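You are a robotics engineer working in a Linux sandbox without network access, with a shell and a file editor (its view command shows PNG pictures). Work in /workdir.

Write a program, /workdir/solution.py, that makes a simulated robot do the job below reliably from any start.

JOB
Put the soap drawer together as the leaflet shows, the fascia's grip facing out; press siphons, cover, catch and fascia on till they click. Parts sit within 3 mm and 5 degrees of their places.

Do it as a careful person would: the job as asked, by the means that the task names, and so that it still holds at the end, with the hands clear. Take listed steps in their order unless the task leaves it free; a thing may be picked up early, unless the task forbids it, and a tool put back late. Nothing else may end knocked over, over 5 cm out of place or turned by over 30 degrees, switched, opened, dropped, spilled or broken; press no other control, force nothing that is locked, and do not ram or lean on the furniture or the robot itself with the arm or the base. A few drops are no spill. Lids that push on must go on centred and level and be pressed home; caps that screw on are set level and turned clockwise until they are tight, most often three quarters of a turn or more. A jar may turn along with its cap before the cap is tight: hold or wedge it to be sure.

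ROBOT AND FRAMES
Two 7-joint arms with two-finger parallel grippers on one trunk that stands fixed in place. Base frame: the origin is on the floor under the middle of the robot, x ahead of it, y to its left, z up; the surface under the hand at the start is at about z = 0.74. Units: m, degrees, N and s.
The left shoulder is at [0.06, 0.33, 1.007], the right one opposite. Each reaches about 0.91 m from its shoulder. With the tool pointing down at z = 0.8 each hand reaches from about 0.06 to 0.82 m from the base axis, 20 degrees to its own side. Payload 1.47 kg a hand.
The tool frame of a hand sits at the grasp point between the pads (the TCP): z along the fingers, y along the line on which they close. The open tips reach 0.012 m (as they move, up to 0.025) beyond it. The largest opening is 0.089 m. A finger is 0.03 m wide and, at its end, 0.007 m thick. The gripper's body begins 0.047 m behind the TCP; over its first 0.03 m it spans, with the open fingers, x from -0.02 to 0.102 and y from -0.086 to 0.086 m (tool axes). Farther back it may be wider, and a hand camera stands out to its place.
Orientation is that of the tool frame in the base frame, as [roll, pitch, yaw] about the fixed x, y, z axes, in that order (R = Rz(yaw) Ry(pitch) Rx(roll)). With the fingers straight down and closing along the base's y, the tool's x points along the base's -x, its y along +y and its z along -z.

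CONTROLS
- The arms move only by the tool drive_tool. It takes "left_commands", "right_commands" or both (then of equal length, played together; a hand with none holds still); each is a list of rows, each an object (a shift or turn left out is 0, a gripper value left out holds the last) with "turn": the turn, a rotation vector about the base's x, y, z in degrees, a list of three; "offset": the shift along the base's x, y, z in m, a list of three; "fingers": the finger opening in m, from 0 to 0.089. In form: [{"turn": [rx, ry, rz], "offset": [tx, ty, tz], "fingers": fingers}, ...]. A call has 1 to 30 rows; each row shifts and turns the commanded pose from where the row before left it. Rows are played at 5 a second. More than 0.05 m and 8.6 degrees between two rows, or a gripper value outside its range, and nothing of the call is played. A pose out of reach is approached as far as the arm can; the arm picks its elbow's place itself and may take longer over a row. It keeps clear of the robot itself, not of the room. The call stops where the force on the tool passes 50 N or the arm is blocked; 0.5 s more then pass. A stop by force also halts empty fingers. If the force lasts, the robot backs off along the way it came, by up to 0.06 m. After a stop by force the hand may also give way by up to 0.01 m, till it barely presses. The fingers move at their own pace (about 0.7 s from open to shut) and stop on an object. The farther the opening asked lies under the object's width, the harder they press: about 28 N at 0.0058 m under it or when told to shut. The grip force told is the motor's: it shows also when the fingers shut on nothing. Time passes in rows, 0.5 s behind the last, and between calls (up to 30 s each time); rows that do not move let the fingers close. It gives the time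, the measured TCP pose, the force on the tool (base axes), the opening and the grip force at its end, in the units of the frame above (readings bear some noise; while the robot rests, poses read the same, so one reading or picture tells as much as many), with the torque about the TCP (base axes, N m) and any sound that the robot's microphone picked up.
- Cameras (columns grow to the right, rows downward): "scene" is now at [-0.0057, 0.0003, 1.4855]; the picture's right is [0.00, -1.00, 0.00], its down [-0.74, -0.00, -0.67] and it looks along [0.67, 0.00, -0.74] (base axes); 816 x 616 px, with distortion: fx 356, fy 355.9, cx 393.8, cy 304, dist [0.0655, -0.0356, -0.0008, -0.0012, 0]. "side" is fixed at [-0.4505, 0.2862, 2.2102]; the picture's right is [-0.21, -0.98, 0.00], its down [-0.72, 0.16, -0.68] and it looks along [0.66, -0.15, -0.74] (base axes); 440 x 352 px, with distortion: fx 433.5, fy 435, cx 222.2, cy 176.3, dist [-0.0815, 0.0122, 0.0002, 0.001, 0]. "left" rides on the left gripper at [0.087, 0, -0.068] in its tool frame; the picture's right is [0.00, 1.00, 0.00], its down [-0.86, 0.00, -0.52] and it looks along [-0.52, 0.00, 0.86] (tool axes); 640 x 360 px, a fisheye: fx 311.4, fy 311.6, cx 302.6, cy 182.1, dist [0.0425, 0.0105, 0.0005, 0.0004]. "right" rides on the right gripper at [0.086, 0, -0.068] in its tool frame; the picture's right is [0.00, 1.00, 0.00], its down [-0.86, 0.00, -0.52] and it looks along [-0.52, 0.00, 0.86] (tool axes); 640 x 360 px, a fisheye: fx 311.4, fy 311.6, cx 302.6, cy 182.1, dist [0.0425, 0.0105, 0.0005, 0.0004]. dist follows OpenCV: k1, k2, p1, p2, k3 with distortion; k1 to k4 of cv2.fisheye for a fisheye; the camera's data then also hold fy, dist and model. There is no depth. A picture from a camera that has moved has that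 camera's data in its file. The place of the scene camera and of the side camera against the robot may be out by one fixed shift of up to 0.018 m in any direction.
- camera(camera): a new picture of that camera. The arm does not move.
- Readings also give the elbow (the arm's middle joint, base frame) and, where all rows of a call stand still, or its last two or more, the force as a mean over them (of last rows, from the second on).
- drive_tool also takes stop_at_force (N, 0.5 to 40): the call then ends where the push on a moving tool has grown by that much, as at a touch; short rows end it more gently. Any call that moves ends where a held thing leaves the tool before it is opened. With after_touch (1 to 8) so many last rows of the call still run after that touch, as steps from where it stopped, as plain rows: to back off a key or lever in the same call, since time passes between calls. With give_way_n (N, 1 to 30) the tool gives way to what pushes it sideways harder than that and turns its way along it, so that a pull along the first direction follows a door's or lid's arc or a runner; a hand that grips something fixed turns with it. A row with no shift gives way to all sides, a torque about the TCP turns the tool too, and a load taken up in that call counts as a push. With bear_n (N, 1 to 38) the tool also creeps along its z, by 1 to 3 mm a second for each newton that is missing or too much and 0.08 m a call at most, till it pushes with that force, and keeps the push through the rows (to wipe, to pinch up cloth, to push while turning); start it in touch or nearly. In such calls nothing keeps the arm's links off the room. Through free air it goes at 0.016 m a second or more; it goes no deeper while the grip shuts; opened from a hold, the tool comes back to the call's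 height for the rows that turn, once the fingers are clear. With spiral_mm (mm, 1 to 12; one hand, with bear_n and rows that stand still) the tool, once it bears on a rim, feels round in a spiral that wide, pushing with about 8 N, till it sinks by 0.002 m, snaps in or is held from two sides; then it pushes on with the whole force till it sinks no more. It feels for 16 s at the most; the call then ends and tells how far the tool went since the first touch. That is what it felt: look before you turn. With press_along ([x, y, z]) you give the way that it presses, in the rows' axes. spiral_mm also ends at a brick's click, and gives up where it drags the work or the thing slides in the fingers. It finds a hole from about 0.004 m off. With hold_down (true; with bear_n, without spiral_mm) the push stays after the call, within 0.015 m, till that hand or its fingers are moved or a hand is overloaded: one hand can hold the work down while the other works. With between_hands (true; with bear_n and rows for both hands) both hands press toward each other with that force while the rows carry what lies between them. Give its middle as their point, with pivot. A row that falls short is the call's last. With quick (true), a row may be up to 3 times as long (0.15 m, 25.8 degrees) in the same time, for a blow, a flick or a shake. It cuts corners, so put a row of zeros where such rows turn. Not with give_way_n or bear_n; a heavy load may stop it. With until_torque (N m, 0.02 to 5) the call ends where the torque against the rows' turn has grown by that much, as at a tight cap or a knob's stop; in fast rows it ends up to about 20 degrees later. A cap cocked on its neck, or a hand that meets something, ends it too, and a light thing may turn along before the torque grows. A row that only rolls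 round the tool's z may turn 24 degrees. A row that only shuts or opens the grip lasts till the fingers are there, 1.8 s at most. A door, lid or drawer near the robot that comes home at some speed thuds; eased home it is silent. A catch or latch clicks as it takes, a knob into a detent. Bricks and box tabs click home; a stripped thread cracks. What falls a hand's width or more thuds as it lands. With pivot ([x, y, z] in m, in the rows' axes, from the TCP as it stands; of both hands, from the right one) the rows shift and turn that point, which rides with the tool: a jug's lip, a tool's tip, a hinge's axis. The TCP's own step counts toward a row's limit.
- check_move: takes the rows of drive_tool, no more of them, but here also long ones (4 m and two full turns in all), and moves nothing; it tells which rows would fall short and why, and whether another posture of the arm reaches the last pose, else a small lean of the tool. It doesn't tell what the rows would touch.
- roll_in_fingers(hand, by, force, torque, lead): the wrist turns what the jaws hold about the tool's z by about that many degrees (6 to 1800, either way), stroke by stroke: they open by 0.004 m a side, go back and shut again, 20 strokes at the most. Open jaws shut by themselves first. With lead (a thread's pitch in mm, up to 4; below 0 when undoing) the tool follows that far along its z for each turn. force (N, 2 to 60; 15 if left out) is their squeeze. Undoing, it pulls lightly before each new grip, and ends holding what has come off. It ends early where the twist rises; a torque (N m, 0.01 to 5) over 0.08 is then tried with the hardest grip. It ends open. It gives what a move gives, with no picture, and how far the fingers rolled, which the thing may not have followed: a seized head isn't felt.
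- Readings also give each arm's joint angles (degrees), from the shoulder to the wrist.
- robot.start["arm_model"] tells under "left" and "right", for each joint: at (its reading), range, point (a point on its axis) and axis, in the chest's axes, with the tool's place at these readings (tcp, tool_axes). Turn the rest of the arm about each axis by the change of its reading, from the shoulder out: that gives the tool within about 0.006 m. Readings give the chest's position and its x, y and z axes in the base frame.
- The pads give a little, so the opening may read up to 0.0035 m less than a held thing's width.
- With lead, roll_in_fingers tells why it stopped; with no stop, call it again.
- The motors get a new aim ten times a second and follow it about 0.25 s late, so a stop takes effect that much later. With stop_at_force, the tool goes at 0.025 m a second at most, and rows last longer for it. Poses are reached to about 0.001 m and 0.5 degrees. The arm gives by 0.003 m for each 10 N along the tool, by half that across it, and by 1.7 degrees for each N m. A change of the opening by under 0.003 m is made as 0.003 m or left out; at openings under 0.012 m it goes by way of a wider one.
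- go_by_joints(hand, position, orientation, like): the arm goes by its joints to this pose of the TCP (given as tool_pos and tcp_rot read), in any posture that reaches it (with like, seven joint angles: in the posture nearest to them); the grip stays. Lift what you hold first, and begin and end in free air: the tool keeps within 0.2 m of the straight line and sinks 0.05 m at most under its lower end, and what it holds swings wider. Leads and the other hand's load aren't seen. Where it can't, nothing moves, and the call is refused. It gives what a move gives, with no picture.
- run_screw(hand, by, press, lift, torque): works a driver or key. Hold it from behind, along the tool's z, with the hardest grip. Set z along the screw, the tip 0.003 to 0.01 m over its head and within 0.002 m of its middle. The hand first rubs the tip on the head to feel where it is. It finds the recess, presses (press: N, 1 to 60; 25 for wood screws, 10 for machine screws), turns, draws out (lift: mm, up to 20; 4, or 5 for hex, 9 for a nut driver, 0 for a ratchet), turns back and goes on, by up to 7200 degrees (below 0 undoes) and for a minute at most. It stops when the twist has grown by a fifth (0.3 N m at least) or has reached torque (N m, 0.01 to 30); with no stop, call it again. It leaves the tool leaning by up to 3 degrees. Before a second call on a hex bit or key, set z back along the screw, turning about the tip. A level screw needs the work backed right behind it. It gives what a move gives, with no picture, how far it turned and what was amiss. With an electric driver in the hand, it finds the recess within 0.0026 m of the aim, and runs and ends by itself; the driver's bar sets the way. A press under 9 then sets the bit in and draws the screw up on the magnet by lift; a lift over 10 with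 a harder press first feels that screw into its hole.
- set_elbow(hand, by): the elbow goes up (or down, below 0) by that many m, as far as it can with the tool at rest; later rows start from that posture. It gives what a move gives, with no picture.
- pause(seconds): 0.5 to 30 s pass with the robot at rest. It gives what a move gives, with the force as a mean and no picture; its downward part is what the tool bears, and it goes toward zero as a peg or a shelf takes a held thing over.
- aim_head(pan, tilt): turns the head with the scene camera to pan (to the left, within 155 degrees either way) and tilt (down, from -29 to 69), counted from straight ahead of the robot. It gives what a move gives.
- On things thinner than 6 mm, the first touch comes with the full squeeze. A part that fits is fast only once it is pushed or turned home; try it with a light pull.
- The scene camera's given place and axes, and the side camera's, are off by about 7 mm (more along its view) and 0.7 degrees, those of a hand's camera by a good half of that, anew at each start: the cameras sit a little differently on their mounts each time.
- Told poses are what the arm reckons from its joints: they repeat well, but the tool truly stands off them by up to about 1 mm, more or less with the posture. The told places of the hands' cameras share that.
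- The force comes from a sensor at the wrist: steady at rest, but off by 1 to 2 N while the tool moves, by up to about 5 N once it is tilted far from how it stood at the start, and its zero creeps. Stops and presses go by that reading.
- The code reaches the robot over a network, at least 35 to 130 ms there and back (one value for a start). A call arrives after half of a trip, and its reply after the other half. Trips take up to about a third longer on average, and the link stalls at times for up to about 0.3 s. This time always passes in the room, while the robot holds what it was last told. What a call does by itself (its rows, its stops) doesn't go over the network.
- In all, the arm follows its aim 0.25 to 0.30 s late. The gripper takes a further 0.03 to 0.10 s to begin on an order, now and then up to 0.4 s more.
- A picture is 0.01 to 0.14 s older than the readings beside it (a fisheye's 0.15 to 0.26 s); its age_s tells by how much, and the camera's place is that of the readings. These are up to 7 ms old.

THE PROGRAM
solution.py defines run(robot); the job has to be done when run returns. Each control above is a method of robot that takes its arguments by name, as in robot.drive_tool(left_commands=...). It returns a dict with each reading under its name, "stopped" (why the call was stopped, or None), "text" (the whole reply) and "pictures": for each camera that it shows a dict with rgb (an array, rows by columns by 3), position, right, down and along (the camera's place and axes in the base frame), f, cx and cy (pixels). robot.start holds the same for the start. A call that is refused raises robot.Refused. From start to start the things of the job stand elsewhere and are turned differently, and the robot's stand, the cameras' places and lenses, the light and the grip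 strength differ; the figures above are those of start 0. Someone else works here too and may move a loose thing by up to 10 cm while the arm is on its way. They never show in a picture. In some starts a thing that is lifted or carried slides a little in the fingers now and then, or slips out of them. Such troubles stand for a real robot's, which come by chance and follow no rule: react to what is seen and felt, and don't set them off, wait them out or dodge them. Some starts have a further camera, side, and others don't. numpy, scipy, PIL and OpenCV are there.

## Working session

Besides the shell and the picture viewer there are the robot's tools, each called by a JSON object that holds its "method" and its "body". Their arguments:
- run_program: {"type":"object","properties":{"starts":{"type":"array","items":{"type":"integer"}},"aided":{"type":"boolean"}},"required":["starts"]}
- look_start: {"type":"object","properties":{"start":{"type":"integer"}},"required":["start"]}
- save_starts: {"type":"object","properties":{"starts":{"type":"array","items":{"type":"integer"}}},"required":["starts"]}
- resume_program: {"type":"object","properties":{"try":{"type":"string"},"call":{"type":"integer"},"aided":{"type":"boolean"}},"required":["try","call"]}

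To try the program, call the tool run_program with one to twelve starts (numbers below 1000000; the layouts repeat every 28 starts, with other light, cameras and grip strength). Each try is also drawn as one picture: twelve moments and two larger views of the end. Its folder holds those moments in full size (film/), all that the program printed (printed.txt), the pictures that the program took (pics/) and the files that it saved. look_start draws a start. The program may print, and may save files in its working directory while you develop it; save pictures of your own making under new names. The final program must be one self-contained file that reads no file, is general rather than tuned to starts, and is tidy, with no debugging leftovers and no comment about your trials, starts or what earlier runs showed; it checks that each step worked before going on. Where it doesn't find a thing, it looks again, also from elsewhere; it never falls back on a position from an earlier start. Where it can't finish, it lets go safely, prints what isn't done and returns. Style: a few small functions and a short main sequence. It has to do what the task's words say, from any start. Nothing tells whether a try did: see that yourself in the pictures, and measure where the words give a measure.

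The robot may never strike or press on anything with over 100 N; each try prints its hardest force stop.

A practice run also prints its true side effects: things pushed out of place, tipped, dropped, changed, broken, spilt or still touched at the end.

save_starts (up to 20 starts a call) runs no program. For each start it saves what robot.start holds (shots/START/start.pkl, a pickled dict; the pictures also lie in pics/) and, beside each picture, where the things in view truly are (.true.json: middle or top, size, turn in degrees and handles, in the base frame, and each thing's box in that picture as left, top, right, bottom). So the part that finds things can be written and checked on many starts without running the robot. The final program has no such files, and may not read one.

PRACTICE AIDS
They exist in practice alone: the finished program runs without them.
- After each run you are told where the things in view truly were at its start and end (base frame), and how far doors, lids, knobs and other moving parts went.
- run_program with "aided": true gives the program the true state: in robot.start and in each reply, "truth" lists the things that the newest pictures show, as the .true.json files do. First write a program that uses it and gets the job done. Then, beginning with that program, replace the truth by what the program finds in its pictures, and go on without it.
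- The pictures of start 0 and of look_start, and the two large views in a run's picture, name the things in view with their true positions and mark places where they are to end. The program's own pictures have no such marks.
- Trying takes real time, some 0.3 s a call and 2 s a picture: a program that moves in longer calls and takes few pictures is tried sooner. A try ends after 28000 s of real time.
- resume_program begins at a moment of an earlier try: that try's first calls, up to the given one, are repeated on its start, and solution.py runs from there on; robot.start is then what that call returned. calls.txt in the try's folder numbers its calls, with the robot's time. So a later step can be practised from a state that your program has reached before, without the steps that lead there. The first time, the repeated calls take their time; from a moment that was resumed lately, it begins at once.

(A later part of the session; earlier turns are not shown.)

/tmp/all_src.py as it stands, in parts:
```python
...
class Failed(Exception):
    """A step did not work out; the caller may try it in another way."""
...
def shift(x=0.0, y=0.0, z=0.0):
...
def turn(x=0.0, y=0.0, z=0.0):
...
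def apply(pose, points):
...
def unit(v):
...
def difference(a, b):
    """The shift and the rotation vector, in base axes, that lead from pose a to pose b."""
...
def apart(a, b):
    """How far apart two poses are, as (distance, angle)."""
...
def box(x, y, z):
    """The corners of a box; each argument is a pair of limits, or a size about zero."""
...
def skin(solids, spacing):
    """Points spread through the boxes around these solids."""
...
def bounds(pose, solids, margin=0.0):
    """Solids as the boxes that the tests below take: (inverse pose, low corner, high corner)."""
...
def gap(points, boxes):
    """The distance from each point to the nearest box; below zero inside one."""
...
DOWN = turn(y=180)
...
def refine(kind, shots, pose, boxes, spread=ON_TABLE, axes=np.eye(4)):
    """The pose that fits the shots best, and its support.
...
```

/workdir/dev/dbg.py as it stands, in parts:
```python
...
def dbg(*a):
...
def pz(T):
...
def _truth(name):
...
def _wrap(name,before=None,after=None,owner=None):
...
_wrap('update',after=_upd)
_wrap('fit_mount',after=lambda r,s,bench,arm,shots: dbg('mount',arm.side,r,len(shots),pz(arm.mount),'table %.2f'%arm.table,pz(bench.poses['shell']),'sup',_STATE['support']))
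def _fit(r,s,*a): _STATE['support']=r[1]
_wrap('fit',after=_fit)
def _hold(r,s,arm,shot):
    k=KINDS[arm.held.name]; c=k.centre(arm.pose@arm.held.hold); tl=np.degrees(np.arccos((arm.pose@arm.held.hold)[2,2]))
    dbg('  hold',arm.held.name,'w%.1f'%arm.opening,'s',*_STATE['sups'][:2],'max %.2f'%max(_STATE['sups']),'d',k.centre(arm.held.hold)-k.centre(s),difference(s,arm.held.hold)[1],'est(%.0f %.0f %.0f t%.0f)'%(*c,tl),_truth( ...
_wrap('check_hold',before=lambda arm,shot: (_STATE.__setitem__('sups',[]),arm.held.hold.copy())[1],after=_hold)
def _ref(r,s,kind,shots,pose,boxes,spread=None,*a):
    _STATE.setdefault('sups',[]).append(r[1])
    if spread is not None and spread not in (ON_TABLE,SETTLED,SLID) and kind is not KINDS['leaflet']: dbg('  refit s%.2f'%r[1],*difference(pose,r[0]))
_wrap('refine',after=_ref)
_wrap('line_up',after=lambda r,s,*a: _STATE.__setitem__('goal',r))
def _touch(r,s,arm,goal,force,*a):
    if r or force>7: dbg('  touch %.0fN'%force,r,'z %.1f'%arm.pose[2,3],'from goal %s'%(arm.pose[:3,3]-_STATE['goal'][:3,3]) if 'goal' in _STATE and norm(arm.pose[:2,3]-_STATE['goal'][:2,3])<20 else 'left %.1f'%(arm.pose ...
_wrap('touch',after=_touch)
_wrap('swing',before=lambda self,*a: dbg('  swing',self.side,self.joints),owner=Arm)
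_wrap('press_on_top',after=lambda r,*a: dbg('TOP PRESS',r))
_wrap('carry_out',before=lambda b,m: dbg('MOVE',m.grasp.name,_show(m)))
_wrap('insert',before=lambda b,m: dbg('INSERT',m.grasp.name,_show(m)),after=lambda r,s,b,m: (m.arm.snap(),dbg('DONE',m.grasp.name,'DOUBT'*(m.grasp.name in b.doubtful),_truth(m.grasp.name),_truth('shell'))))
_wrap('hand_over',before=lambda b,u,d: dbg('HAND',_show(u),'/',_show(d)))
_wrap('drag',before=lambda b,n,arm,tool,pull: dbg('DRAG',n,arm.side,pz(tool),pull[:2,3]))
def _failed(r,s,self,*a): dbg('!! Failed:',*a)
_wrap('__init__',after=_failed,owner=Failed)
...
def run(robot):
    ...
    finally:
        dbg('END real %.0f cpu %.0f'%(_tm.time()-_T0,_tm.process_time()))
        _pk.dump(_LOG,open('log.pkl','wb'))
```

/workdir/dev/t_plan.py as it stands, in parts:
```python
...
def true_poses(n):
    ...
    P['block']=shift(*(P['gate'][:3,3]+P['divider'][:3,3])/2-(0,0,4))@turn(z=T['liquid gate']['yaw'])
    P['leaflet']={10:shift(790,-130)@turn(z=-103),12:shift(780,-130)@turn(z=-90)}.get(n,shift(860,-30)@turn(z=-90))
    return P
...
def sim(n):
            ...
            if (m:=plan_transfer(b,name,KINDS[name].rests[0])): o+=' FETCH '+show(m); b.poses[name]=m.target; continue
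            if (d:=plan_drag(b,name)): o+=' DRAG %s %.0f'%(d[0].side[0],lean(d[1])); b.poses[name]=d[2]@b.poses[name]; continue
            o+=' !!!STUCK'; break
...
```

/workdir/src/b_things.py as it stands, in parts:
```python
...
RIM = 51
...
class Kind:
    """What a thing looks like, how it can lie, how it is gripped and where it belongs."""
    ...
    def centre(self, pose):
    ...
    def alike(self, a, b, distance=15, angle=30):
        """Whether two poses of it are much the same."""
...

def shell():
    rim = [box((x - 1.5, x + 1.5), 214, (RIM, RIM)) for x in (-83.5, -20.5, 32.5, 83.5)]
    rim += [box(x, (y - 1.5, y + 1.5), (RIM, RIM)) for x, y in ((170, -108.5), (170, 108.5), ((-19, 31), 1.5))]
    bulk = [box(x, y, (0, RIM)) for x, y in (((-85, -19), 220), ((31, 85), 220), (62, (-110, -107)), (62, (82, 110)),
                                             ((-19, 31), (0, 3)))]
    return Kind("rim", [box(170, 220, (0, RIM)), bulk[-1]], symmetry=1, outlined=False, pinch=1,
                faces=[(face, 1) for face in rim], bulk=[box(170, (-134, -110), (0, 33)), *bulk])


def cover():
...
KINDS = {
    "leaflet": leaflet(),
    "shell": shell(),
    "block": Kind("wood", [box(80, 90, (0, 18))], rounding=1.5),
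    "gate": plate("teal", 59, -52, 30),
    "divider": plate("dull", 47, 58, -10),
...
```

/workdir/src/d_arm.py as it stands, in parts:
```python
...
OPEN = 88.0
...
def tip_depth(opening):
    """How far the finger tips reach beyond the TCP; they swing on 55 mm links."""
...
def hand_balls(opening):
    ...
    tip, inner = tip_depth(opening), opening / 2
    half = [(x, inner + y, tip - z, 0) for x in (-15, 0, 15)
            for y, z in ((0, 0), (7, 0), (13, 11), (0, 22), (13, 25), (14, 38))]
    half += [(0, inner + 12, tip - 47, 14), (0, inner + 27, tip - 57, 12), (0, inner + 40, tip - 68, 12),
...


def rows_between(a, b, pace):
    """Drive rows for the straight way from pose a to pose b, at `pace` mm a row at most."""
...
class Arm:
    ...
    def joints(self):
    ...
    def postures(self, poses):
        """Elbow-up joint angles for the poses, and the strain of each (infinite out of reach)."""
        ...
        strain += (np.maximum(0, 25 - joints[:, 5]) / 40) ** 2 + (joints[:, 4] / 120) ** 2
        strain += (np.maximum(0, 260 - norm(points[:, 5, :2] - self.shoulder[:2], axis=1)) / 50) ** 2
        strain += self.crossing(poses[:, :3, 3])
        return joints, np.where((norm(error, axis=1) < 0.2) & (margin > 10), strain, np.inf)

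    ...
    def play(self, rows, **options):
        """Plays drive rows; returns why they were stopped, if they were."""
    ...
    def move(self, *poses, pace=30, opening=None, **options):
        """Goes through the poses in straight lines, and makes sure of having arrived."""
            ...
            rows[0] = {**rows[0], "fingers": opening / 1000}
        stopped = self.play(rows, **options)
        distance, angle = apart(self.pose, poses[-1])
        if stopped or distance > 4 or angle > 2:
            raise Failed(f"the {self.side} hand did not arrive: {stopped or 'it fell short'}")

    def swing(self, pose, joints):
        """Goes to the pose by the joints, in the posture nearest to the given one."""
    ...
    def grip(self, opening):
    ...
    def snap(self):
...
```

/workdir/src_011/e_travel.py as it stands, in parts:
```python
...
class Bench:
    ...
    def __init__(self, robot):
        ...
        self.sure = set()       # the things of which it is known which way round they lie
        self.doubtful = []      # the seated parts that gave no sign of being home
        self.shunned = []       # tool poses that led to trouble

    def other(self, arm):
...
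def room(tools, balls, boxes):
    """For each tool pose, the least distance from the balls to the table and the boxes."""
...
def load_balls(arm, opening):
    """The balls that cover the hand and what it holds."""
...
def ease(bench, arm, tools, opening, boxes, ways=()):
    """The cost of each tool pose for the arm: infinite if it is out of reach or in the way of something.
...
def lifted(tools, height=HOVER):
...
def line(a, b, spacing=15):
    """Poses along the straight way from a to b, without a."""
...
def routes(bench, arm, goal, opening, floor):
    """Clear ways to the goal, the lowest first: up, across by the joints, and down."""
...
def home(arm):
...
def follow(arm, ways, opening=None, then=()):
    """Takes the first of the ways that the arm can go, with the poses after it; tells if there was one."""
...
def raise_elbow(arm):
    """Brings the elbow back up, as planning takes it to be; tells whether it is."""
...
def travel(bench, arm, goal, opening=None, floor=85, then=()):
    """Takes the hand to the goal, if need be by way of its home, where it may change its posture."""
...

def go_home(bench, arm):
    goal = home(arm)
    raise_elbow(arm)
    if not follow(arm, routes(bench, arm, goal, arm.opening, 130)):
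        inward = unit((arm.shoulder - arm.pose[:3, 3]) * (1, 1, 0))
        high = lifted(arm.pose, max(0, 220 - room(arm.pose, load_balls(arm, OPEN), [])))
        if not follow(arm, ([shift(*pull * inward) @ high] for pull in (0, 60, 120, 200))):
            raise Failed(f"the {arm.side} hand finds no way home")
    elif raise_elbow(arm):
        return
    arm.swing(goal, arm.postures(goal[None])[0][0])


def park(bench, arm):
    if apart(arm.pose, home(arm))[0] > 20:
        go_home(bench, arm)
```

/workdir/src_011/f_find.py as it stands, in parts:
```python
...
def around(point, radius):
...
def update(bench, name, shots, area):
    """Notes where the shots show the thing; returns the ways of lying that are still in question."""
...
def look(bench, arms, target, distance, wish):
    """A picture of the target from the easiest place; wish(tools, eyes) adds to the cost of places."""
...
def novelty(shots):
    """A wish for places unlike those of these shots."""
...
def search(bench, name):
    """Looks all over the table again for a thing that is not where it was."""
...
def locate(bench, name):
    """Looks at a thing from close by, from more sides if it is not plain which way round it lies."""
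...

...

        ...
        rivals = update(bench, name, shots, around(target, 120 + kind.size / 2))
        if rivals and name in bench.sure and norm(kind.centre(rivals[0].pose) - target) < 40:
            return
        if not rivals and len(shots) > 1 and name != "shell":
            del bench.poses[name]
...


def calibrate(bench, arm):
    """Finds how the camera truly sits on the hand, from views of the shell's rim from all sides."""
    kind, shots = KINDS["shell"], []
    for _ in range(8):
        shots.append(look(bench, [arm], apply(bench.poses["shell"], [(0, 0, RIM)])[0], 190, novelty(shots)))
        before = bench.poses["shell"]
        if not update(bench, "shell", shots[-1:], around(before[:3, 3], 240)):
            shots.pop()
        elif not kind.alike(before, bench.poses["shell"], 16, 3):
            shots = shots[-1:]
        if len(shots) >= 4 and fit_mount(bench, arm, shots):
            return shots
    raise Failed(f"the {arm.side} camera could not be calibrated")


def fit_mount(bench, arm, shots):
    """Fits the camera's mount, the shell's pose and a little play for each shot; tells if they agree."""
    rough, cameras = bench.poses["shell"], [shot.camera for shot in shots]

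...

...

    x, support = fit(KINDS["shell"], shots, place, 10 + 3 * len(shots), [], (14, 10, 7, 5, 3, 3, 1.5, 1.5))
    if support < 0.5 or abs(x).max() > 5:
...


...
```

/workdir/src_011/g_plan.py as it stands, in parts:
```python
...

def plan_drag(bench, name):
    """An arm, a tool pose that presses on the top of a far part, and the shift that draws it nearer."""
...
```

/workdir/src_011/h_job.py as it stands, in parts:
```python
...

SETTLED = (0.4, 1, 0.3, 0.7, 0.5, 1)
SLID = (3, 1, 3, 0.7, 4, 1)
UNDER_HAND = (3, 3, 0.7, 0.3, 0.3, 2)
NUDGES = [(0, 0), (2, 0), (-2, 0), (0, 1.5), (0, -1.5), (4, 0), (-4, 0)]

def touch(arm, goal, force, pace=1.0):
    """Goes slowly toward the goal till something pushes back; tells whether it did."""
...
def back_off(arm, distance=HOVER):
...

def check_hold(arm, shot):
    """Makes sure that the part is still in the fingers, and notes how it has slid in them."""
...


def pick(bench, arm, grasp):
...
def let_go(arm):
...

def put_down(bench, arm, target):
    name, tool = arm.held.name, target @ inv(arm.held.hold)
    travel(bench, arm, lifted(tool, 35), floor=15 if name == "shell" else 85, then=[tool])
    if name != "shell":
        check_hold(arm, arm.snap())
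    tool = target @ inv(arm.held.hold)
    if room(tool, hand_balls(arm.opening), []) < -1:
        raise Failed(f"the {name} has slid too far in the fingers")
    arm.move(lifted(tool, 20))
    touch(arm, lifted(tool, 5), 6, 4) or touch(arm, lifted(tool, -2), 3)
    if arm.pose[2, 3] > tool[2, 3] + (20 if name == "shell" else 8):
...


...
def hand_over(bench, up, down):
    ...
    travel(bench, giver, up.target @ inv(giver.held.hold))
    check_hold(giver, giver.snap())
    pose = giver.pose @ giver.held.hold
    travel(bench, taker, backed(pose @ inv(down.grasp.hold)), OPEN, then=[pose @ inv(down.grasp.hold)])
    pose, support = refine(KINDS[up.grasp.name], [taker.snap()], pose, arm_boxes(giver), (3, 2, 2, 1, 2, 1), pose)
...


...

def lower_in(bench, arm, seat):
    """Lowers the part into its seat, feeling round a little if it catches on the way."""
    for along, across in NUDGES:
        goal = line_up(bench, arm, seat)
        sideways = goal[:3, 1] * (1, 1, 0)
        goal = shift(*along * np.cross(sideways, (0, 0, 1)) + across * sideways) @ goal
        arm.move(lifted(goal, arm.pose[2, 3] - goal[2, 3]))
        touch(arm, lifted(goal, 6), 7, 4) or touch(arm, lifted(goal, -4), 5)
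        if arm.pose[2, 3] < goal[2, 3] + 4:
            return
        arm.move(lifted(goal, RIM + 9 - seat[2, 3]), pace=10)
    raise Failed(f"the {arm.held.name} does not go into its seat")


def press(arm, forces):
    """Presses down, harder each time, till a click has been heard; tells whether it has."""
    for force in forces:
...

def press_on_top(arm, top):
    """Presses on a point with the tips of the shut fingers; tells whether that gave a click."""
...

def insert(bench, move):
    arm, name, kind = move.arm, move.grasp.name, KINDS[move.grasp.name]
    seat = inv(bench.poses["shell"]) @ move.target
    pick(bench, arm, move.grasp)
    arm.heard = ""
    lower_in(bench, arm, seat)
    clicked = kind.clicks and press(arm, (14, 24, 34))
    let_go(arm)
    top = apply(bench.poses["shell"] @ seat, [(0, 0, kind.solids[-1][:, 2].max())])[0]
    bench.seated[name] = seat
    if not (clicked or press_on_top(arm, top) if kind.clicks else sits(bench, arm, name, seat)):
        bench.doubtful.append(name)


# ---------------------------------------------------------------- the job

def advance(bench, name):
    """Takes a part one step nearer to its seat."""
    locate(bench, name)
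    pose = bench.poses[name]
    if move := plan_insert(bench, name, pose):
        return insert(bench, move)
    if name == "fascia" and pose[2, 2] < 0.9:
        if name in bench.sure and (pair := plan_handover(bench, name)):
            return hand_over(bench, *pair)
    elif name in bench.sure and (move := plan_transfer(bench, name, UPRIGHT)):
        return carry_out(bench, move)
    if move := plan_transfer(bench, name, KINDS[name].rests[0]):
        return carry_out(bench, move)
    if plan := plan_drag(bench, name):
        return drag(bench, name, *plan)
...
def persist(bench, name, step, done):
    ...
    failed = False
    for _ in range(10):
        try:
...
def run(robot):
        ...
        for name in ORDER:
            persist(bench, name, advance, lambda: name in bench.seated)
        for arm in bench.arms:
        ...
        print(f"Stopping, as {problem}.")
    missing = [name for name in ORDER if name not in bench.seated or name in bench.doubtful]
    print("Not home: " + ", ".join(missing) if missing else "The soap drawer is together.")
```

View /tmp/a.png

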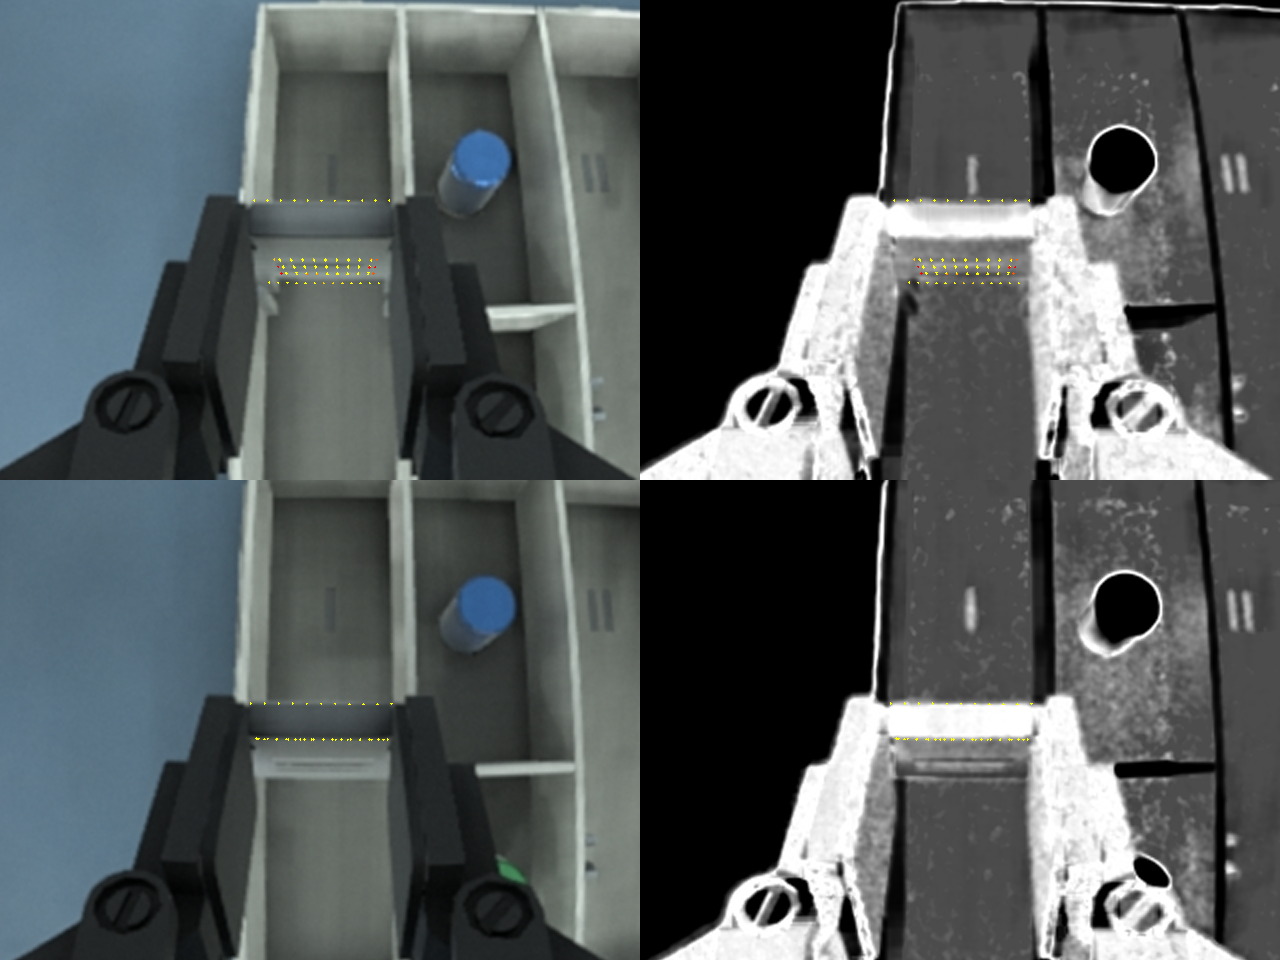

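```bash
cd /workdir; cat > /tmp/sub.py <<'E'
import re
def sub(f,a,b):
    t=open('/workdir/src/'+f).read(); assert t.count(a)==1,(f,t.count(a),a); open('/workdir/src/'+f,'w').write(t.replace(a,b))
def fn(f,name,new):
    """replace a top-level function"""
    t=open('/workdir/src/'+f).read()
    m=re.search(r'^def %s\(.*?(?=^\n\n\S|\Z)'%name,t,re.S|re.M); assert m,(f,name)
    new=new.strip('\n')
    rest=t[m.end():]
    open('/workdir/src/'+f,'w').write(t[:m.start()]+new+'\n'+rest if new else t[:m.start()]+rest.lstrip('\n'))
E
python3 - <<'E'
exec(open('/tmp/sub.py').read())
fn('b_things.py','shell','''
def shell():
    walls = [((x - 1.5, x + 1.5), 214) for x in (-83.5, -20.5, 32.5, 83.5)]
    walls += [(x, (y - 1.5, y + 1.5)) for x, y in ((170, -108.5), (170, 108.5), ((-19, 31), 1.5))]
    fittings = [box(170, 220, (0, 3)), box(170, (-134, -110), (0, 33)), box((-8, 20), (82, 110), (0, RIM))]
    return Kind("rim", [box(170, 220, (0, RIM)), box(*walls[-1], (0, RIM))], symmetry=1, outlined=False, pinch=1,
                faces=[(box(*wall, (RIM, RIM)), 1) for wall in walls],
                bulk=[*fittings, *(box(*wall, (0, RIM)) for wall in walls)])
''')
sub('d_arm.py','''    half = [(x, inner + y, tip - z, 0) for x in (-15, 0, 15)
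            for y, z in ((0, 0), (7, 0), (13, 11), (0, 22), (13, 25), (14, 38))]''','''    half = [(x, inner + y, tip - z, 0) for x in (-15, -7.5, 0, 7.5, 15)
            for y, z in ((0, 0), (7, 0), (13, 11), (0, 22), (13, 25), (14, 38))]''')
sub('d_arm.py','''        strain += (np.maximum(0, 260 - norm(points[:, 5, :2] - self.shoulder[:2], axis=1)) / 50) ** 2
''','''        wrist, half_span = points[:, 5, :2], abs(self.shoulder[1])
        from_trunk = np.hypot(wrist[:, 0] - self.shoulder[0], np.maximum(0, abs(wrist[:, 1]) - half_span))
        strain += (np.maximum(0, 260 - norm(wrist - self.shoulder[:2], axis=1)) / 50) ** 2
        strain += (np.maximum(0, 220 - from_trunk) / 35) ** 2
''')
sub('d_arm.py','''        stopped = self.play(rows, **options)
        distance, angle = apart(self.pose, poses[-1])
        if stopped or distance > 4 or angle > 2:''','''        stopped = self.play(rows + [{"offset": [0, 0, 0]}] * 2 * (pace > 10), **options)
        distance, angle = apart(self.pose, poses[-1])
        if stopped or distance > 5 or angle > 2.5:''')
fn('e_travel.py','go_home','''
def go_home(bench, arm):
    """Takes the hand to its home; where no straight way leads there, it rises and swings over by the joints."""
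    goal = home(arm)
    raise_elbow(arm)
    if not follow(arm, routes(bench, arm, goal, arm.opening, 130)):
        inward = unit((arm.shoulder - arm.pose[:3, 3]) * (1, 1, 0))
        high = lifted(arm.pose, max(0, 220 - room(arm.pose, load_balls(arm, OPEN), [])))
        plumb = shift(*high[:2, 3], 240) @ turn(z=np.degrees(np.arctan2(-high[0, 1], high[1, 1]))) @ DOWN
        ways = ([lifted(arm.pose, 30), shift(*pull * inward) @ pose] for pull in (0, 60, 120, -60) for pose in (plumb, high))
        if not follow(arm, ways):
            raise Failed(f"the {arm.side} hand finds no way home")
    elif raise_elbow(arm):
        return
    arm.swing(goal, arm.postures(goal[None])[0][0])
''')
fn('f_find.py','calibrate','''
def calibrate(bench, arm):
    """Finds how the camera truly sits on the hand, from views of the shell's rim from all sides."""
    shots, places = [], []
    for _ in range(9):
        shot = look(bench, [arm], apply(bench.poses["shell"], [(0, 0, RIM)])[0], 190, novelty(shots[-3:]))
        if update(bench, "shell", [shot], around(bench.poses["shell"][:3, 3], 240)):
            shots.append(shot)
            places.append(bench.poses["shell"][:3, 3])
        if len(shots) >= 4:
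            rough = shift(*np.mean(places[-4:], 0) - places[-1]) @ bench.poses["shell"]
            if fit_mount(bench, arm, shots[-4:], rough):
                return
    raise Failed(f"the {arm.side} camera could not be calibrated")
''')
sub('f_find.py','def fit_mount(bench, arm, shots):','def fit_mount(bench, arm, shots, rough):')
sub('f_find.py','    rough, cameras = bench.poses["shell"], [shot.camera for shot in shots]','    cameras = [shot.camera for shot in shots]')
sub('f_find.py','(14, 10, 7, 5, 3, 3, 1.5, 1.5))','(18, 14, 10, 7, 5, 3, 3, 1.5, 1.5))')
sub('f_find.py','''        if rivals and name in bench.sure and norm(kind.centre(rivals[0].pose) - target) < 40:
            return
''','''        if rivals and name in bench.sure and rivals[0].support > 0.4 and norm(kind.centre(rivals[0].pose) - target) < 40:
            return
''')
sub('f_find.py','''def calibrate(bench, arm):''','''def sits(bench, name):
    """Whether a picture along the shell's compartments shows the part in its seat."""
    kind, shots = KINDS[name], []
    for _ in range(2):
        shell = bench.poses["shell"]
        target = kind.centre(shell @ bench.seated[name])

        def wish(tools, eyes):
            return novelty(shots)(tools, eyes) + 4 * abs(unit(eyes - target) @ shell[:3, 0])

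        shots.append(look(bench, bench.arms, target, 60 + 0.4 * kind.size, wish))
        update(bench, "shell", shots[-1:], around(shell[:3, 3], 200))
        seat = bench.poses["shell"] @ bench.seated[name]
        pose, support = refine(kind, shots[-1:], seat, bench.boxes(name), (1, 1, 2, 1.5, 1.5, 1.5))
        if support > 0.4 and kind.alike(seat, pose, 4, 4):
            return True
    return False


def calibrate(bench, arm):''')
fn('g_plan.py','plan_drag','''
def plan_touch(bench, arm, name, points, leans, ways=()):
    """The cost and the tool pose with which the shut fingers best touch one of these points from above."""
    ahead = np.degrees(np.arctan2(*(points[0] - arm.shoulder)[1::-1]))
    options = [(lean, heading) for lean in leans for heading in ((90, -90) if lean else range(0, 360, 30))]
    tools = np.array([shift(*point) @ turn(z=ahead) @ turn(y=-lean) @ turn(z=heading) @ DOWN @ shift(z=-tip_depth(0))
                      for point in points for lean, heading in options])
    costs = ease(bench, arm, tools, 0, bench.boxes(name, margin=2), (lifted, *ways)) + 5 * (1 + tools[:, 2, 2])
    return costs.min(), tools[costs.argmin()]


def plan_drag(bench, name):
    """An arm, a tool pose that presses on the top of a far part, and the shifts that draw it nearer."""
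    kind, pose, options = KINDS[name], bench.poses[name], []
    corners, body = kind.solids[-1], skin(kind.solids, 15)
    points = apply(pose, skin([kind.middle + (corners - kind.middle) * np.clip(1 - 36 / np.ptp(corners, axis=0), 0, 0.5)], 30))
    points[:, 2] = apply(pose, corners)[:, 2].max()
    boxes = bench.boxes(name, margin=3)
    least = min(0, gap(apply(pose, body), boxes).min() - 2)
    for arm, aside, length, first in product(bench.arms, (0, 50, -50, 100, -100, 150, -150), (130, 90, 50), (0, 1)):
        ahead = turn(z=np.degrees(np.arctan2(*(kind.centre(pose) - arm.shoulder)[1::-1])))
        pulls = [shift(*apply(ahead, [step])[0]) for step in ((0, first * aside, 0), (-length, aside, 0))]
        swept = np.array(line(pose, pulls[0] @ pose) + line(pulls[0] @ pose, pulls[1] @ pose))
        if gap(apply(swept, body), boxes).min() > least:
            distance = norm((kind.centre(swept[-1]) - arm.shoulder)[:2])
            options.append((distance / 50 + abs(aside) / 100 + first / 10, arm, pulls))
    for _, arm, pulls in sorted(options, key=lambda option: option[0])[:12]:
        ways = [lambda tools, pull=pull: pull @ tools for pull in pulls]
        cost, tool = plan_touch(bench, arm, name, np.unique(points.round(), axis=0), (25, 40, 52), ways)
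        if np.isfinite(cost):
            return arm, tool, pulls
    return None
''')
# ---- handling
sub('h_job.py','''SETTLED = (0.4, 1, 0.3, 0.7, 0.5, 1)
SLID = (3, 1, 3, 0.7, 4, 1)
UNDER_HAND = (3, 3, 0.7, 0.3, 0.3, 2)
NUDGES = [(0, 0), (2, 0), (-2, 0), (0, 1.5), (0, -1.5), (4, 0), (-4, 0)]''','''UNDER_HAND = (4, 4, 0.7, 0.3, 0.3, 2)
NUDGES = [(0, 0), (1.5, 0), (-1.5, 0), (0, 1.5), (0, -1.5)]''')
fn('h_job.py','check_hold','''
def seen_hold(arm, shot):
    """The held part's pose in the tool frame as a picture shows it; it may have sagged since the grip."""
    held, kind = arm.held, KINDS[arm.held.name]
    if arm.opening < held.width - 5:
        arm.held = None
        raise Failed(f"the {held.name} slipped out of the fingers")
    level = shot.tool @ turn(y=np.degrees(np.arctan2(-shot.tool[2, 0], -shot.tool[2, 2])))
    spread = (0.6, 1, 2.5, 0.7, 0.5, 1) if kind.size < 50 else (1.2, 1, 2.5, 0.7, 2, 1)
    pose, support = refine(kind, [shot], shot.tool @ held.hold, [], spread, level)
    if support < 0.25:
        raise Failed(f"the {held.name} does not sit in the fingers as it should")
    return inv(shot.tool) @ pose
''')
fn('h_job.py','put_down','''
def put_down(bench, arm, target):
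    name, tool = arm.held.name, target @ inv(arm.held.hold)
    travel(bench, arm, lifted(tool, 35), floor=15 if name == "shell" else 85, then=[tool])
    touch(arm, lifted(tool, 7), 6, 4) or touch(arm, lifted(tool, -3), 3)
    if arm.pose[2, 3] > tool[2, 3] + (25 if name in ("shell", "fascia") else 12):
        raise Failed(f"something is in the way of the {name}")
    let_go(arm)
    bench.poses[name] = target
''')
sub('h_job.py','''    check_hold(giver, giver.snap())
    pose = giver.pose @ giver.held.hold
''','''    hold = seen_hold(giver, giver.snap())
    pose = giver.pose @ hold
''')
fn('h_job.py','drag','''
def drag(bench, name, arm, tool, pulls):
    """Presses lightly on the top of a part that is too far off to be gripped, and draws it nearer."""
    park(bench, bench.other(arm))
    travel(bench, arm, lifted(tool, 30), 0, then=[tool, *(pull @ tool for pull in pulls)])
    if not touch(arm, lifted(tool, -10), 4, 2):
        raise Failed(f"the {name} was not felt")
    way = [arm.pose, arm.pose, *(pull @ arm.pose for pull in pulls)]
    arm.play([row for a, b in zip(way, way[1:]) for row in rows_between(a, b, 9)], bear_n=5, press_along=[0, 0, -1])
    back_off(arm)
    bench.poses[name] = pulls[-1] @ bench.poses[name]
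''')
fn('h_job.py','line_up','''
def line_up(bench, arm, seat, hold):
    """Holds the part just over its seat, by pictures of the rim and the part; returns the part's hold."""
    for _ in range(4):
        goal = bench.poses["shell"] @ seat @ inv(hold)
        travel(bench, arm, lifted(goal, RIM + 10 - seat[2, 3]), then=[goal])
        shot = arm.snap()
        hold = seen_hold(arm, shot)
        boxes = bounds(shot.tool @ hold, KINDS[arm.held.name].solids, 2) + bench.boxes(*bench.poses, margin=2)
        shell, support = refine(KINDS["shell"], [shot], bench.poses["shell"], boxes, UNDER_HAND)
        if support < 0.5:
            raise Failed("the shell is not where it was")
        bench.poses["shell"] = shell
        if apart(shell @ seat @ inv(hold), goal)[0] < 7:
            return hold
    raise Failed(f"the {arm.held.name} does not settle over its seat")
''')
fn('h_job.py','lower_in','''
def lower_in(bench, arm, seat):
    """Lowers the part into its seat, feeling round a little if it catches on the way."""
    hold, height = arm.held.hold, RIM + 8 - seat[2, 3]
    for along, across in NUDGES:
        hold = line_up(bench, arm, seat, hold)
        goal = bench.poses["shell"] @ seat @ inv(hold)
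        sideways = goal[:3, 1] * (1, 1, 0)
        goal = shift(*along * np.cross(sideways, (0, 0, 1)) + across * sideways) @ goal
        arm.move(lifted(goal, height))
        touch(arm, lifted(goal, 5), 7, 4) or touch(arm, lifted(goal, -5), 5)
        if arm.pose[2, 3] < goal[2, 3] + 3.5 or "snap" in arm.heard:
            return
        arm.move(lifted(goal, height), pace=10)
    raise Failed(f"the {arm.held.name} does not go into its seat")
''')
fn('h_job.py','press_on_top','''
def press_on_top(bench, name):
    """Presses a part home with the tips of the shut fingers; tells whether that gave a click."""
    top = apply(bench.poses["shell"] @ bench.seated[name], [(0, 0, KINDS[name].solids[-1][:, 2].max())])
    cost, tool, arm = min(((*plan_touch(bench, arm, name, top, (0, 20, 35)), arm) for arm in bench.arms),
                          key=lambda option: option[0])
    if not np.isfinite(cost):
        return False
    park(bench, bench.other(arm))
    travel(bench, arm, lifted(tool, 30), 0, then=[tool])
    arm.heard = ""
    touch(arm, lifted(tool, -6), 4, 2)
    if not press(arm, (25, 40)):
        arm.play(rows_between(arm.pose, lifted(arm.pose, -16), 0.8))
    arm.play(rows_between(arm.pose, lifted(tool, 40), 10))
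    return "snap" in arm.heard
''')
fn('h_job.py','sits','')
fn('h_job.py','insert','''
def insert(bench, move):
    """Takes a part to its seat and presses it home; what gives no click is looked at."""
    arm, name, kind = move.arm, move.grasp.name, KINDS[move.grasp.name]
    seat = inv(bench.poses["shell"]) @ move.target
    pick(bench, arm, move.grasp)
    arm.heard = ""
    try:
        lower_in(bench, arm, seat)
        press(arm, (14, 24, 34) * kind.clicks)
    except Failed:
        if arm.held or norm((arm.pose @ move.grasp.hold)[:2, 3] - move.target[:2, 3]) > 20:
            raise
    let_go(arm)
    bench.seated[name] = seat
    if "snap" not in arm.heard:
        bench.doubtful.add(name)


def secure(bench, name):
    """Makes sure of a part that was left at its seat without a click."""
    if not sits(bench, name):
        bench.poses[name] = bench.poses["shell"] @ bench.seated.pop(name)
        bench.doubtful.remove(name)
        raise Failed(f"the {name} did not end in its seat")
    if not KINDS[name].clicks or press_on_top(bench, name):
        bench.doubtful.remove(name)
    else:
        bench.unclicked.append(name)
''')
sub('h_job.py','''    """Takes a part one step nearer to its seat."""
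    locate(bench, name)
''','''    """Takes a part one step nearer to its seat."""
    if name in bench.seated:
        return secure(bench, name)
    locate(bench, name)
''')
sub('h_job.py','''    if not KINDS[name].clicks or press_on_top(bench, name):
        bench.doubtful.remove(name)
    else:
        bench.unclicked.append(name)
''','''    if KINDS[name].clicks and not press_on_top(bench, name):
        bench.unclicked.append(name)
    bench.doubtful.remove(name)
''')
sub('h_job.py','for _ in range(10):','for _ in range(16):')
sub('h_job.py','lambda: name in bench.seated)','lambda: name in bench.seated.keys() - bench.doubtful)')
sub('h_job.py','if name not in bench.seated or name in bench.doubtful]','if name not in bench.seated or name in (*bench.doubtful, *bench.unclicked)]')
sub('e_travel.py','''        self.doubtful = []      # the seated parts that gave no sign of being home
''','''        self.doubtful = set()   # the seated parts that are yet to be looked at
        self.unclicked = []     # the seated parts that gave no click even when pressed from above
''')
E
python3 - <<'E'
t=open('/workdir/dev/dbg.py').read()
a=t.index('def _hold('); b=t.index('def _touch(')
t=t[:a]+'''def _hold(r,s,arm,shot):
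    k=KINDS[arm.held.name]; c=k.centre(arm.pose@r); tl=np.degrees(np.arccos(min(1,(arm.pose@r)[2,2]))); _STATE['hold']=r
    dbg('  hold',arm.held.name,'w%.1f'%arm.opening,'s',_STATE['sup'],'d',k.centre(r)-k.centre(arm.held.hold),difference(arm.held.hold,r)[1],'est(%.0f %.0f %.0f t%.0f)'%(*c,tl),_truth(arm.held.name))
_wrap('seen_hold',after=_hold)
def _ref(r,s,kind,shots,pose,boxes,spread=None,*a):
    _STATE['sup']=r[1]
    f=_in.stack(0)[2].function
    if f in('line_up','sits','hand_over'): dbg('  refit',f,'s%.2f'%r[1],*difference(pose,r[0]))
    elif f=='seen_hold' and r[1]<0.25: dbg('  poor hold s%.2f'%r[1])
_wrap('refine',after=_ref)
_wrap('line_up',after=lambda r,s,b,arm,seat,h: _STATE.__setitem__('goal',b.poses['shell']@seat@inv(r)))
_wrap('sits',after=lambda r,s,b,n: dbg('SITS',n,r,_truth(n),_truth('shell')))
'''+t[b:]
t=t.replace("_wrap('fit_mount',after=lambda r,s,bench,arm,shots:","_wrap('fit_mount',after=lambda r,s,bench,arm,shots,rough:")
t=t.replace("lambda b,n,arm,tool,pull: dbg('DRAG',n,arm.side,pz(tool),pull[:2,3])","lambda b,n,arm,tool,pulls: dbg('DRAG',n,arm.side,pz(tool),*[p[:2,3] for p in pulls])")
t=t.replace("(m.arm.snap(),dbg('DONE'","(_STATE.get('truth') and m.arm.snap(),dbg('DONE'")
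t=t.replace("def _failed(r,s,self,*a): dbg('!! Failed:',*a)","def _failed(r,s,self,*a): dbg('!! Failed:',*a,*([pz(x.pose) for x in _STATE['bench'].arms] if 'slipped' in a[0] else []))")
t=t.replace("""        dbg('END real""","""        dbg('seated',list(_STATE['bench'].seated))
        dbg('END real""")
open('/workdir/dev/dbg.py','w').write(t)
t=open('/workdir/dev/t_plan.py').read()
t=t.replace("b.poses[name]=d[2]@b.poses[name]","b.poses[name]=d[2][-1]@b.poses[name]")
t=t.replace("{10:shift(790,-130)@turn(z=-103),12:shift(780,-130)@turn(z=-90)}","{10:shift(790,-130)@turn(z=-103),12:shift(780,-130)@turn(z=-90),24:shift(772,-177)@turn(z=-85),16:shift(794,-266)@turn(z=-92),17:shift(849,-89)@turn(z=-97),0:shift(862,-58)@turn(z=-94),5:shift(827,-72)@turn(z=-99),11:shift(812,-159)@turn(z=-92),3:shift(822,-12)@turn(z=-90),9:shift(847,34)@turn(z=-91)}")
open('/workdir/dev/t_plan.py','w').write(t)
E
bash dev/build.sh; cd dev; (python3 t_plan.py "range(0,14)" q > /tmp/p1.txt 2>&1 &  python3 t_plan.py "range(14,28)" q > /tmp/p2.txt 2>&1; wait); cat /tmp/p1.txt /tmp/p2.txt | grep -v "shell stays" | sed 's/ at([^)]*)//g; s/ lean//g' | cut -c1-190
```

```text
1646 solution.py
0
  34s
  SHELL l c1.7 0>0 w3 g0.0 18.3>0.0
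  fascia: DRAG l 25 HAND l c2.0 3>35 w72 g1.2 / r c1.5 0>0 w22 g0.0 INS r c0.7 0>0 w22 g0.0
1
  38s
  SHELL l c3.7 15>15 w3 g0.4 26.4>0.4
  blue siphon: FETCH l c1.7 0>0 w20 g0.0 STAND l c2.2 28>62 w20 g0.7 INS l c0.4 0>0 w20 g0.0
  catch: FETCH r c0.8 0>0 w24 g0.0 STAND l c1.9 28>62 w24 g0.7 INS r c0.6 0>0 w24 g0.0
  fascia: HAND l c3.0 28>60 w72 g1.9 / r c1.5 0>0 w22 g0.0 INS r c0.6 0>0 w22 g0.0
2
  41s
  SHELL l c3.9 15>15 w3 g0.4 22.6>1.0
  blue siphon: FETCH l c1.2 0>0 w20 g0.0 STAND l c1.9 28>62 w20 g0.7 INS l c1.0 0>0 w20 g0.0
  catch: STAND r c3.4 28>62 w24 g0.7 INS l c0.9 0>0 w24 g0.0
  fascia: HAND l c2.0 3>55 w72 g1.2 / r c0.5 0>0 w22 g0.0 INS l c2.9 28>28 w22 g0.7
3
  29s
  fascia: HAND l c2.4 15>56 w72 g1.6 / r c1.4 0>0 w22 g0.0 INS l c0.4 0>0 w22 g0.0
4
  43s
  green siphon: FETCH r c1.3 0>0 w24 g0.0 STAND r c3.2 28>62 w24 g0.7 INS r c0.3 0>0 w24 g0.0
  blue siphon: FETCH l c1.6 0>0 w20 g0.0 STAND l c2.1 35>55 w20 g0.9 INS r c0.3 0>0 w20 g0.0
  catch: FETCH r c1.7 0>0 w24 g0.0 STAND r c2.3 28>62 w24 g0.7 INS r c0.6 0>0 w24 g0.0
  fascia: HAND r c3.3 28>44 w72 g1.9 / l c1.1 0>0 w22 g0.0 INS r c0.5 0>0 w22 g0.0
5
  27s
  fascia: HAND l c2.5 15>38 w72 g1.6 / r c1.7 0>0 w22 g0.0 INS l c0.9 0>0 w22 g0.0
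6
  40s
  SHELL r c2.7 0>0 w3 g0.0 14.1>0.0
  blue siphon: FETCH r c1.5 0>0 w36 g0.7 STAND l c1.8 28>62 w20 g0.7 INS l c0.4 0>0 w20 g0.0
  fascia: HAND l c2.9 15>38 w72 g1.6 / r c1.3 0>0 w22 g0.0 INS r c1.1 0>0 w22 g0.0
7
  36s
  green siphon: FETCH r c1.5 0>0 w24 g0.0 STAND l c2.2 28>62 w24 g0.7 INS l c0.3 0>0 w24 g0.0
  fascia: DRAG l 25 HAND l c2.1 3>55 w72 g1.2 / r c1.7 0>0 w22 g0.0 INS r c0.6 0>0 w22 g0.0
8
  41s
  SHELL l c3.8 0>0 w3 g0.0 26.7>0.6
  green siphon: FETCH r c1.5 0>0 w24 g0.0 STAND r c1.6 28>62 w24 g0.7 INS l c0.4 0>0 w24 g0.0
  catch: FETCH r c0.9 0>0 w24 g0.0 STAND l c2.1 28>62 w24 g0.7 INS r c0.7 0>0 w24 g0.0
  fascia: HAND l c2.2 3>55 w72 g1.2 / r c0.4 0>0 w22 g0.0 INS r c0.8 0>0 w22 g0.0
9
  37s
  blue siphon: FETCH l c1.4 0>0 w20 g0.0 STAND l c2.7 28>62 w20 g0.7 INS l c0.4 0>0 w20 g0.0
  fascia: DRAG l 25 HAND l c2.0 3>35 w72 g1.2 / r c1.3 0>0 w22 g0.0 INS l c0.5 0>0 w22 g0.0
10
  35s
  green siphon: FETCH r c0.9 0>0 w24 g0.0 STAND r c1.8 28>62 w24 g0.7 INS l c0.4 0>0 w24 g0.0
  blue siphon: STAND l c3.4 35>55 w20 g0.9 INS l c0.3 0>0 w20 g0.0
  fascia: HAND l c2.3 3>55 w72 g1.2 / r c1.2 0>0 w22 g0.0 INS l c0.4 0>0 w22 g0.0
11
  24s
  fascia: HAND l c2.9 15>38 w72 g1.6 / r c1.5 0>0 w22 g0.0 INS l c0.9 0>0 w22 g0.0
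12
  28s
  blue siphon: STAND l c4.7 58>32 w20 g1.4 INS l c0.4 0>0 w20 g0.0
  fascia: HAND l c2.1 3>35 w72 g1.2 / r c1.7 0>0 w22 g0.0 INS r c0.5 0>0 w22 g0.0
13
  33s
  SHELL l c1.1 0>0 w3 g0.0 6.1>0.0
  blue siphon: FETCH l c2.9 28>28 w20 g0.7 STAND l c2.6 28>62 w20 g0.7 INS l c0.4 0>0 w20 g0.0
  fascia: HAND l c2.1 3>55 w72 g1.2 / r c1.6 0>0 w22 g0.0 INS r c0.8 0>0 w22 g0.0
14
  39s
  SHELL l c5.2 15>15 w3 g0.4 16.1>1.5
  cover: INS r c18.6 45>45 w40 g1.8
  fascia: HAND l c2.8 28>60 w72 g1.9 / r c1.1 0>0 w22 g0.0 INS l c0.5 0>0 w22 g0.0
15
  50s
  SHELL l c3.2 0>0 w3 g0.0 14.6>1.0
  green siphon: FETCH l c1.0 0>0 w24 g0.0 STAND l c2.1 28>62 w24 g0.7 INS l c0.5 0>0 w24 g0.0
  blue siphon: FETCH l c2.7 35>35 w20 g0.9 STAND l c2.1 28>62 w20 g0.7 INS r c0.3 0>0 w20 g0.0
  catch: FETCH r c0.9 0>0 w24 g0.0 STAND r c1.8 28>62 w24 g0.7 INS l c0.7 0>0 w24 g0.0
  fascia: DRAG l 25 HAND l c2.1 3>55 w72 g1.2 / r c1.1 0>0 w22 g0.0 INS r c0.4 0>0 w22 g0.0
16
  38s
  green siphon: FETCH r c2.1 15>15 w24 g0.4 STAND r c2.3 35>55 w24 g0.9 INS r c0.4 0>0 w24 g0.0
  blue siphon: FETCH r c2.6 28>28 w20 g0.7 STAND l c1.9 28>62 w20 g0.7 INS l c0.3 0>0 w20 g0.0
  catch: FETCH r c1.5 0>0 w24 g0.0 STAND r c2.6 28>62 w24 g0.7 INS r c0.6 0>0 w24 g0.0
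  fascia: DRAG l 25 HAND l c1.9 3>35 w72 g1.2 / r c1.0 0>0 w22 g0.0 INS r c0.6 0>0 w22 g0.0
17
  38s
  SHELL l c0.9 0>0 w3 g0.0 7.7>0.0
  blue siphon: FETCH l c1.8 0>0 w20 g0.0 STAND l c2.2 28>62 w20 g0.7 INS r c0.7 0>0 w20 g0.0
  catch: STAND r c3.4 28>62 w24 g0.7 INS r c0.5 0>0 w24 g0.0
  fascia: DRAG l 40 HAND l c2.2 3>35 w72 g1.2 / r c1.4 0>0 w22 g0.0 INS r c0.6 0>0 w22 g0.0
18
  42s
  green siphon: FETCH l c3.2 28>28 w36 g1.4 STAND l c2.7 35>55 w24 g0.9 INS r c0.3 0>0 w24 g0.0
  blue siphon: FETCH l c1.6 0>0 w20 g0.0 STAND l c3.0 28>62 w20 g0.7 INS l c0.3 0>0 w20 g0.0
  fascia: HAND l c2.0 3>35 w72 g1.2 / r c1.6 0>0 w22 g0.0 INS r c0.7 0>0 w22 g0.0
19
  35s
  green siphon: FETCH r c1.5 0>0 w24 g0.0 STAND l c2.0 35>55 w24 g0.9 INS r c0.3 0>0 w24 g0.0
  fascia: HAND l c2.7 3>35 w72 g1.2 / r c1.1 0>0 w22 g0.0 INS r c0.5 0>0 w22 g0.0
20
  33s
  SHELL l c1.4 0>0 w3 g0.0 5.5>0.0
  fascia: HAND l c3.0 28>60 w72 g1.9 / r c1.5 0>0 w22 g0.0 INS r c0.8 0>0 w22 g0.0
21
  34s
  fascia: DRAG l 25 HAND l c4.2 3>35 w72 g1.2 / r c1.2 0>0 w22 g0.0 INS l c0.6 0>0 w22 g0.0
22
  33s
  SHELL r c2.5 15>15 w3 g0.4 33.1>0.1
  fascia: HAND l c2.9 28>60 w72 g1.9 / r c1.4 0>0 w22 g0.0 INS r c0.5 0>0 w22 g0.0
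23
  35s
  SHELL l c2.0 0>0 w3 g0.0 5.2>0.2
  blue siphon: FETCH l c0.7 0>0 w20 g0.0 STAND l c2.4 28>62 w20 g0.7 INS r c0.3 0>0 w20 g0.0
  fascia: HAND l c2.5 15>56 w72 g1.6 / r c1.3 0>0 w22 g0.0 INS l c0.8 0>0 w22 g0.0
24
  33s
  SHELL l c0.8 0>0 w3 g0.0 5.0>0.0
  green siphon: STAND r c3.2 28>62 w24 g0.7 INS r c0.4 0>0 w24 g0.0
  blue siphon: FETCH l c1.4 0>0 w20 g0.0 STAND l c2.5 35>55 w20 g0.9 INS l c0.3 0>0 w20 g0.0
  fascia: DRAG l 40 DRAG r 52 !!!STUCK
25
  35s
  SHELL l c1.2 0>0 w3 g0.0 3.7>0.0
  green siphon: STAND r c5.4 28>62 w24 g0.7 INS r c0.4 0>0 w24 g0.0
  catch: FETCH r c1.5 0>0 w24 g0.0 STAND r c2.3 28>62 w24 g0.7 INS r c0.6 0>0 w24 g0.0
  fascia: DRAG l 40 HAND l c2.0 3>35 w72 g1.2 / r c1.7 0>0 w22 g0.0 INS r c0.8 0>0 w22 g0.0
26
  40s
  green siphon: FETCH r c0.7 0>0 w24 g0.0 STAND r c2.1 45>45 w24 g1.1 INS l c0.5 0>0 w24 g0.0
  blue siphon: FETCH l c3.2 28>28 w36 g1.4 STAND r c2.0 28>62 w20 g0.7 INS l c0.4 0>0 w20 g0.0
  fascia: HAND l c2.4 3>35 w72 g1.2 / r c1.1 0>0 w22 g0.0 INS l c0.6 0>0 w22 g0.0
27
  32s
  SHELL l c1.6 0>0 w3 g0.0 15.2>0.1
  fascia: DRAG l 25 HAND l c2.0 3>55 w72 g1.2 / r c1.4 0>0 w22 g0.0 INS l c0.4 0>0 w22 g0.0
```

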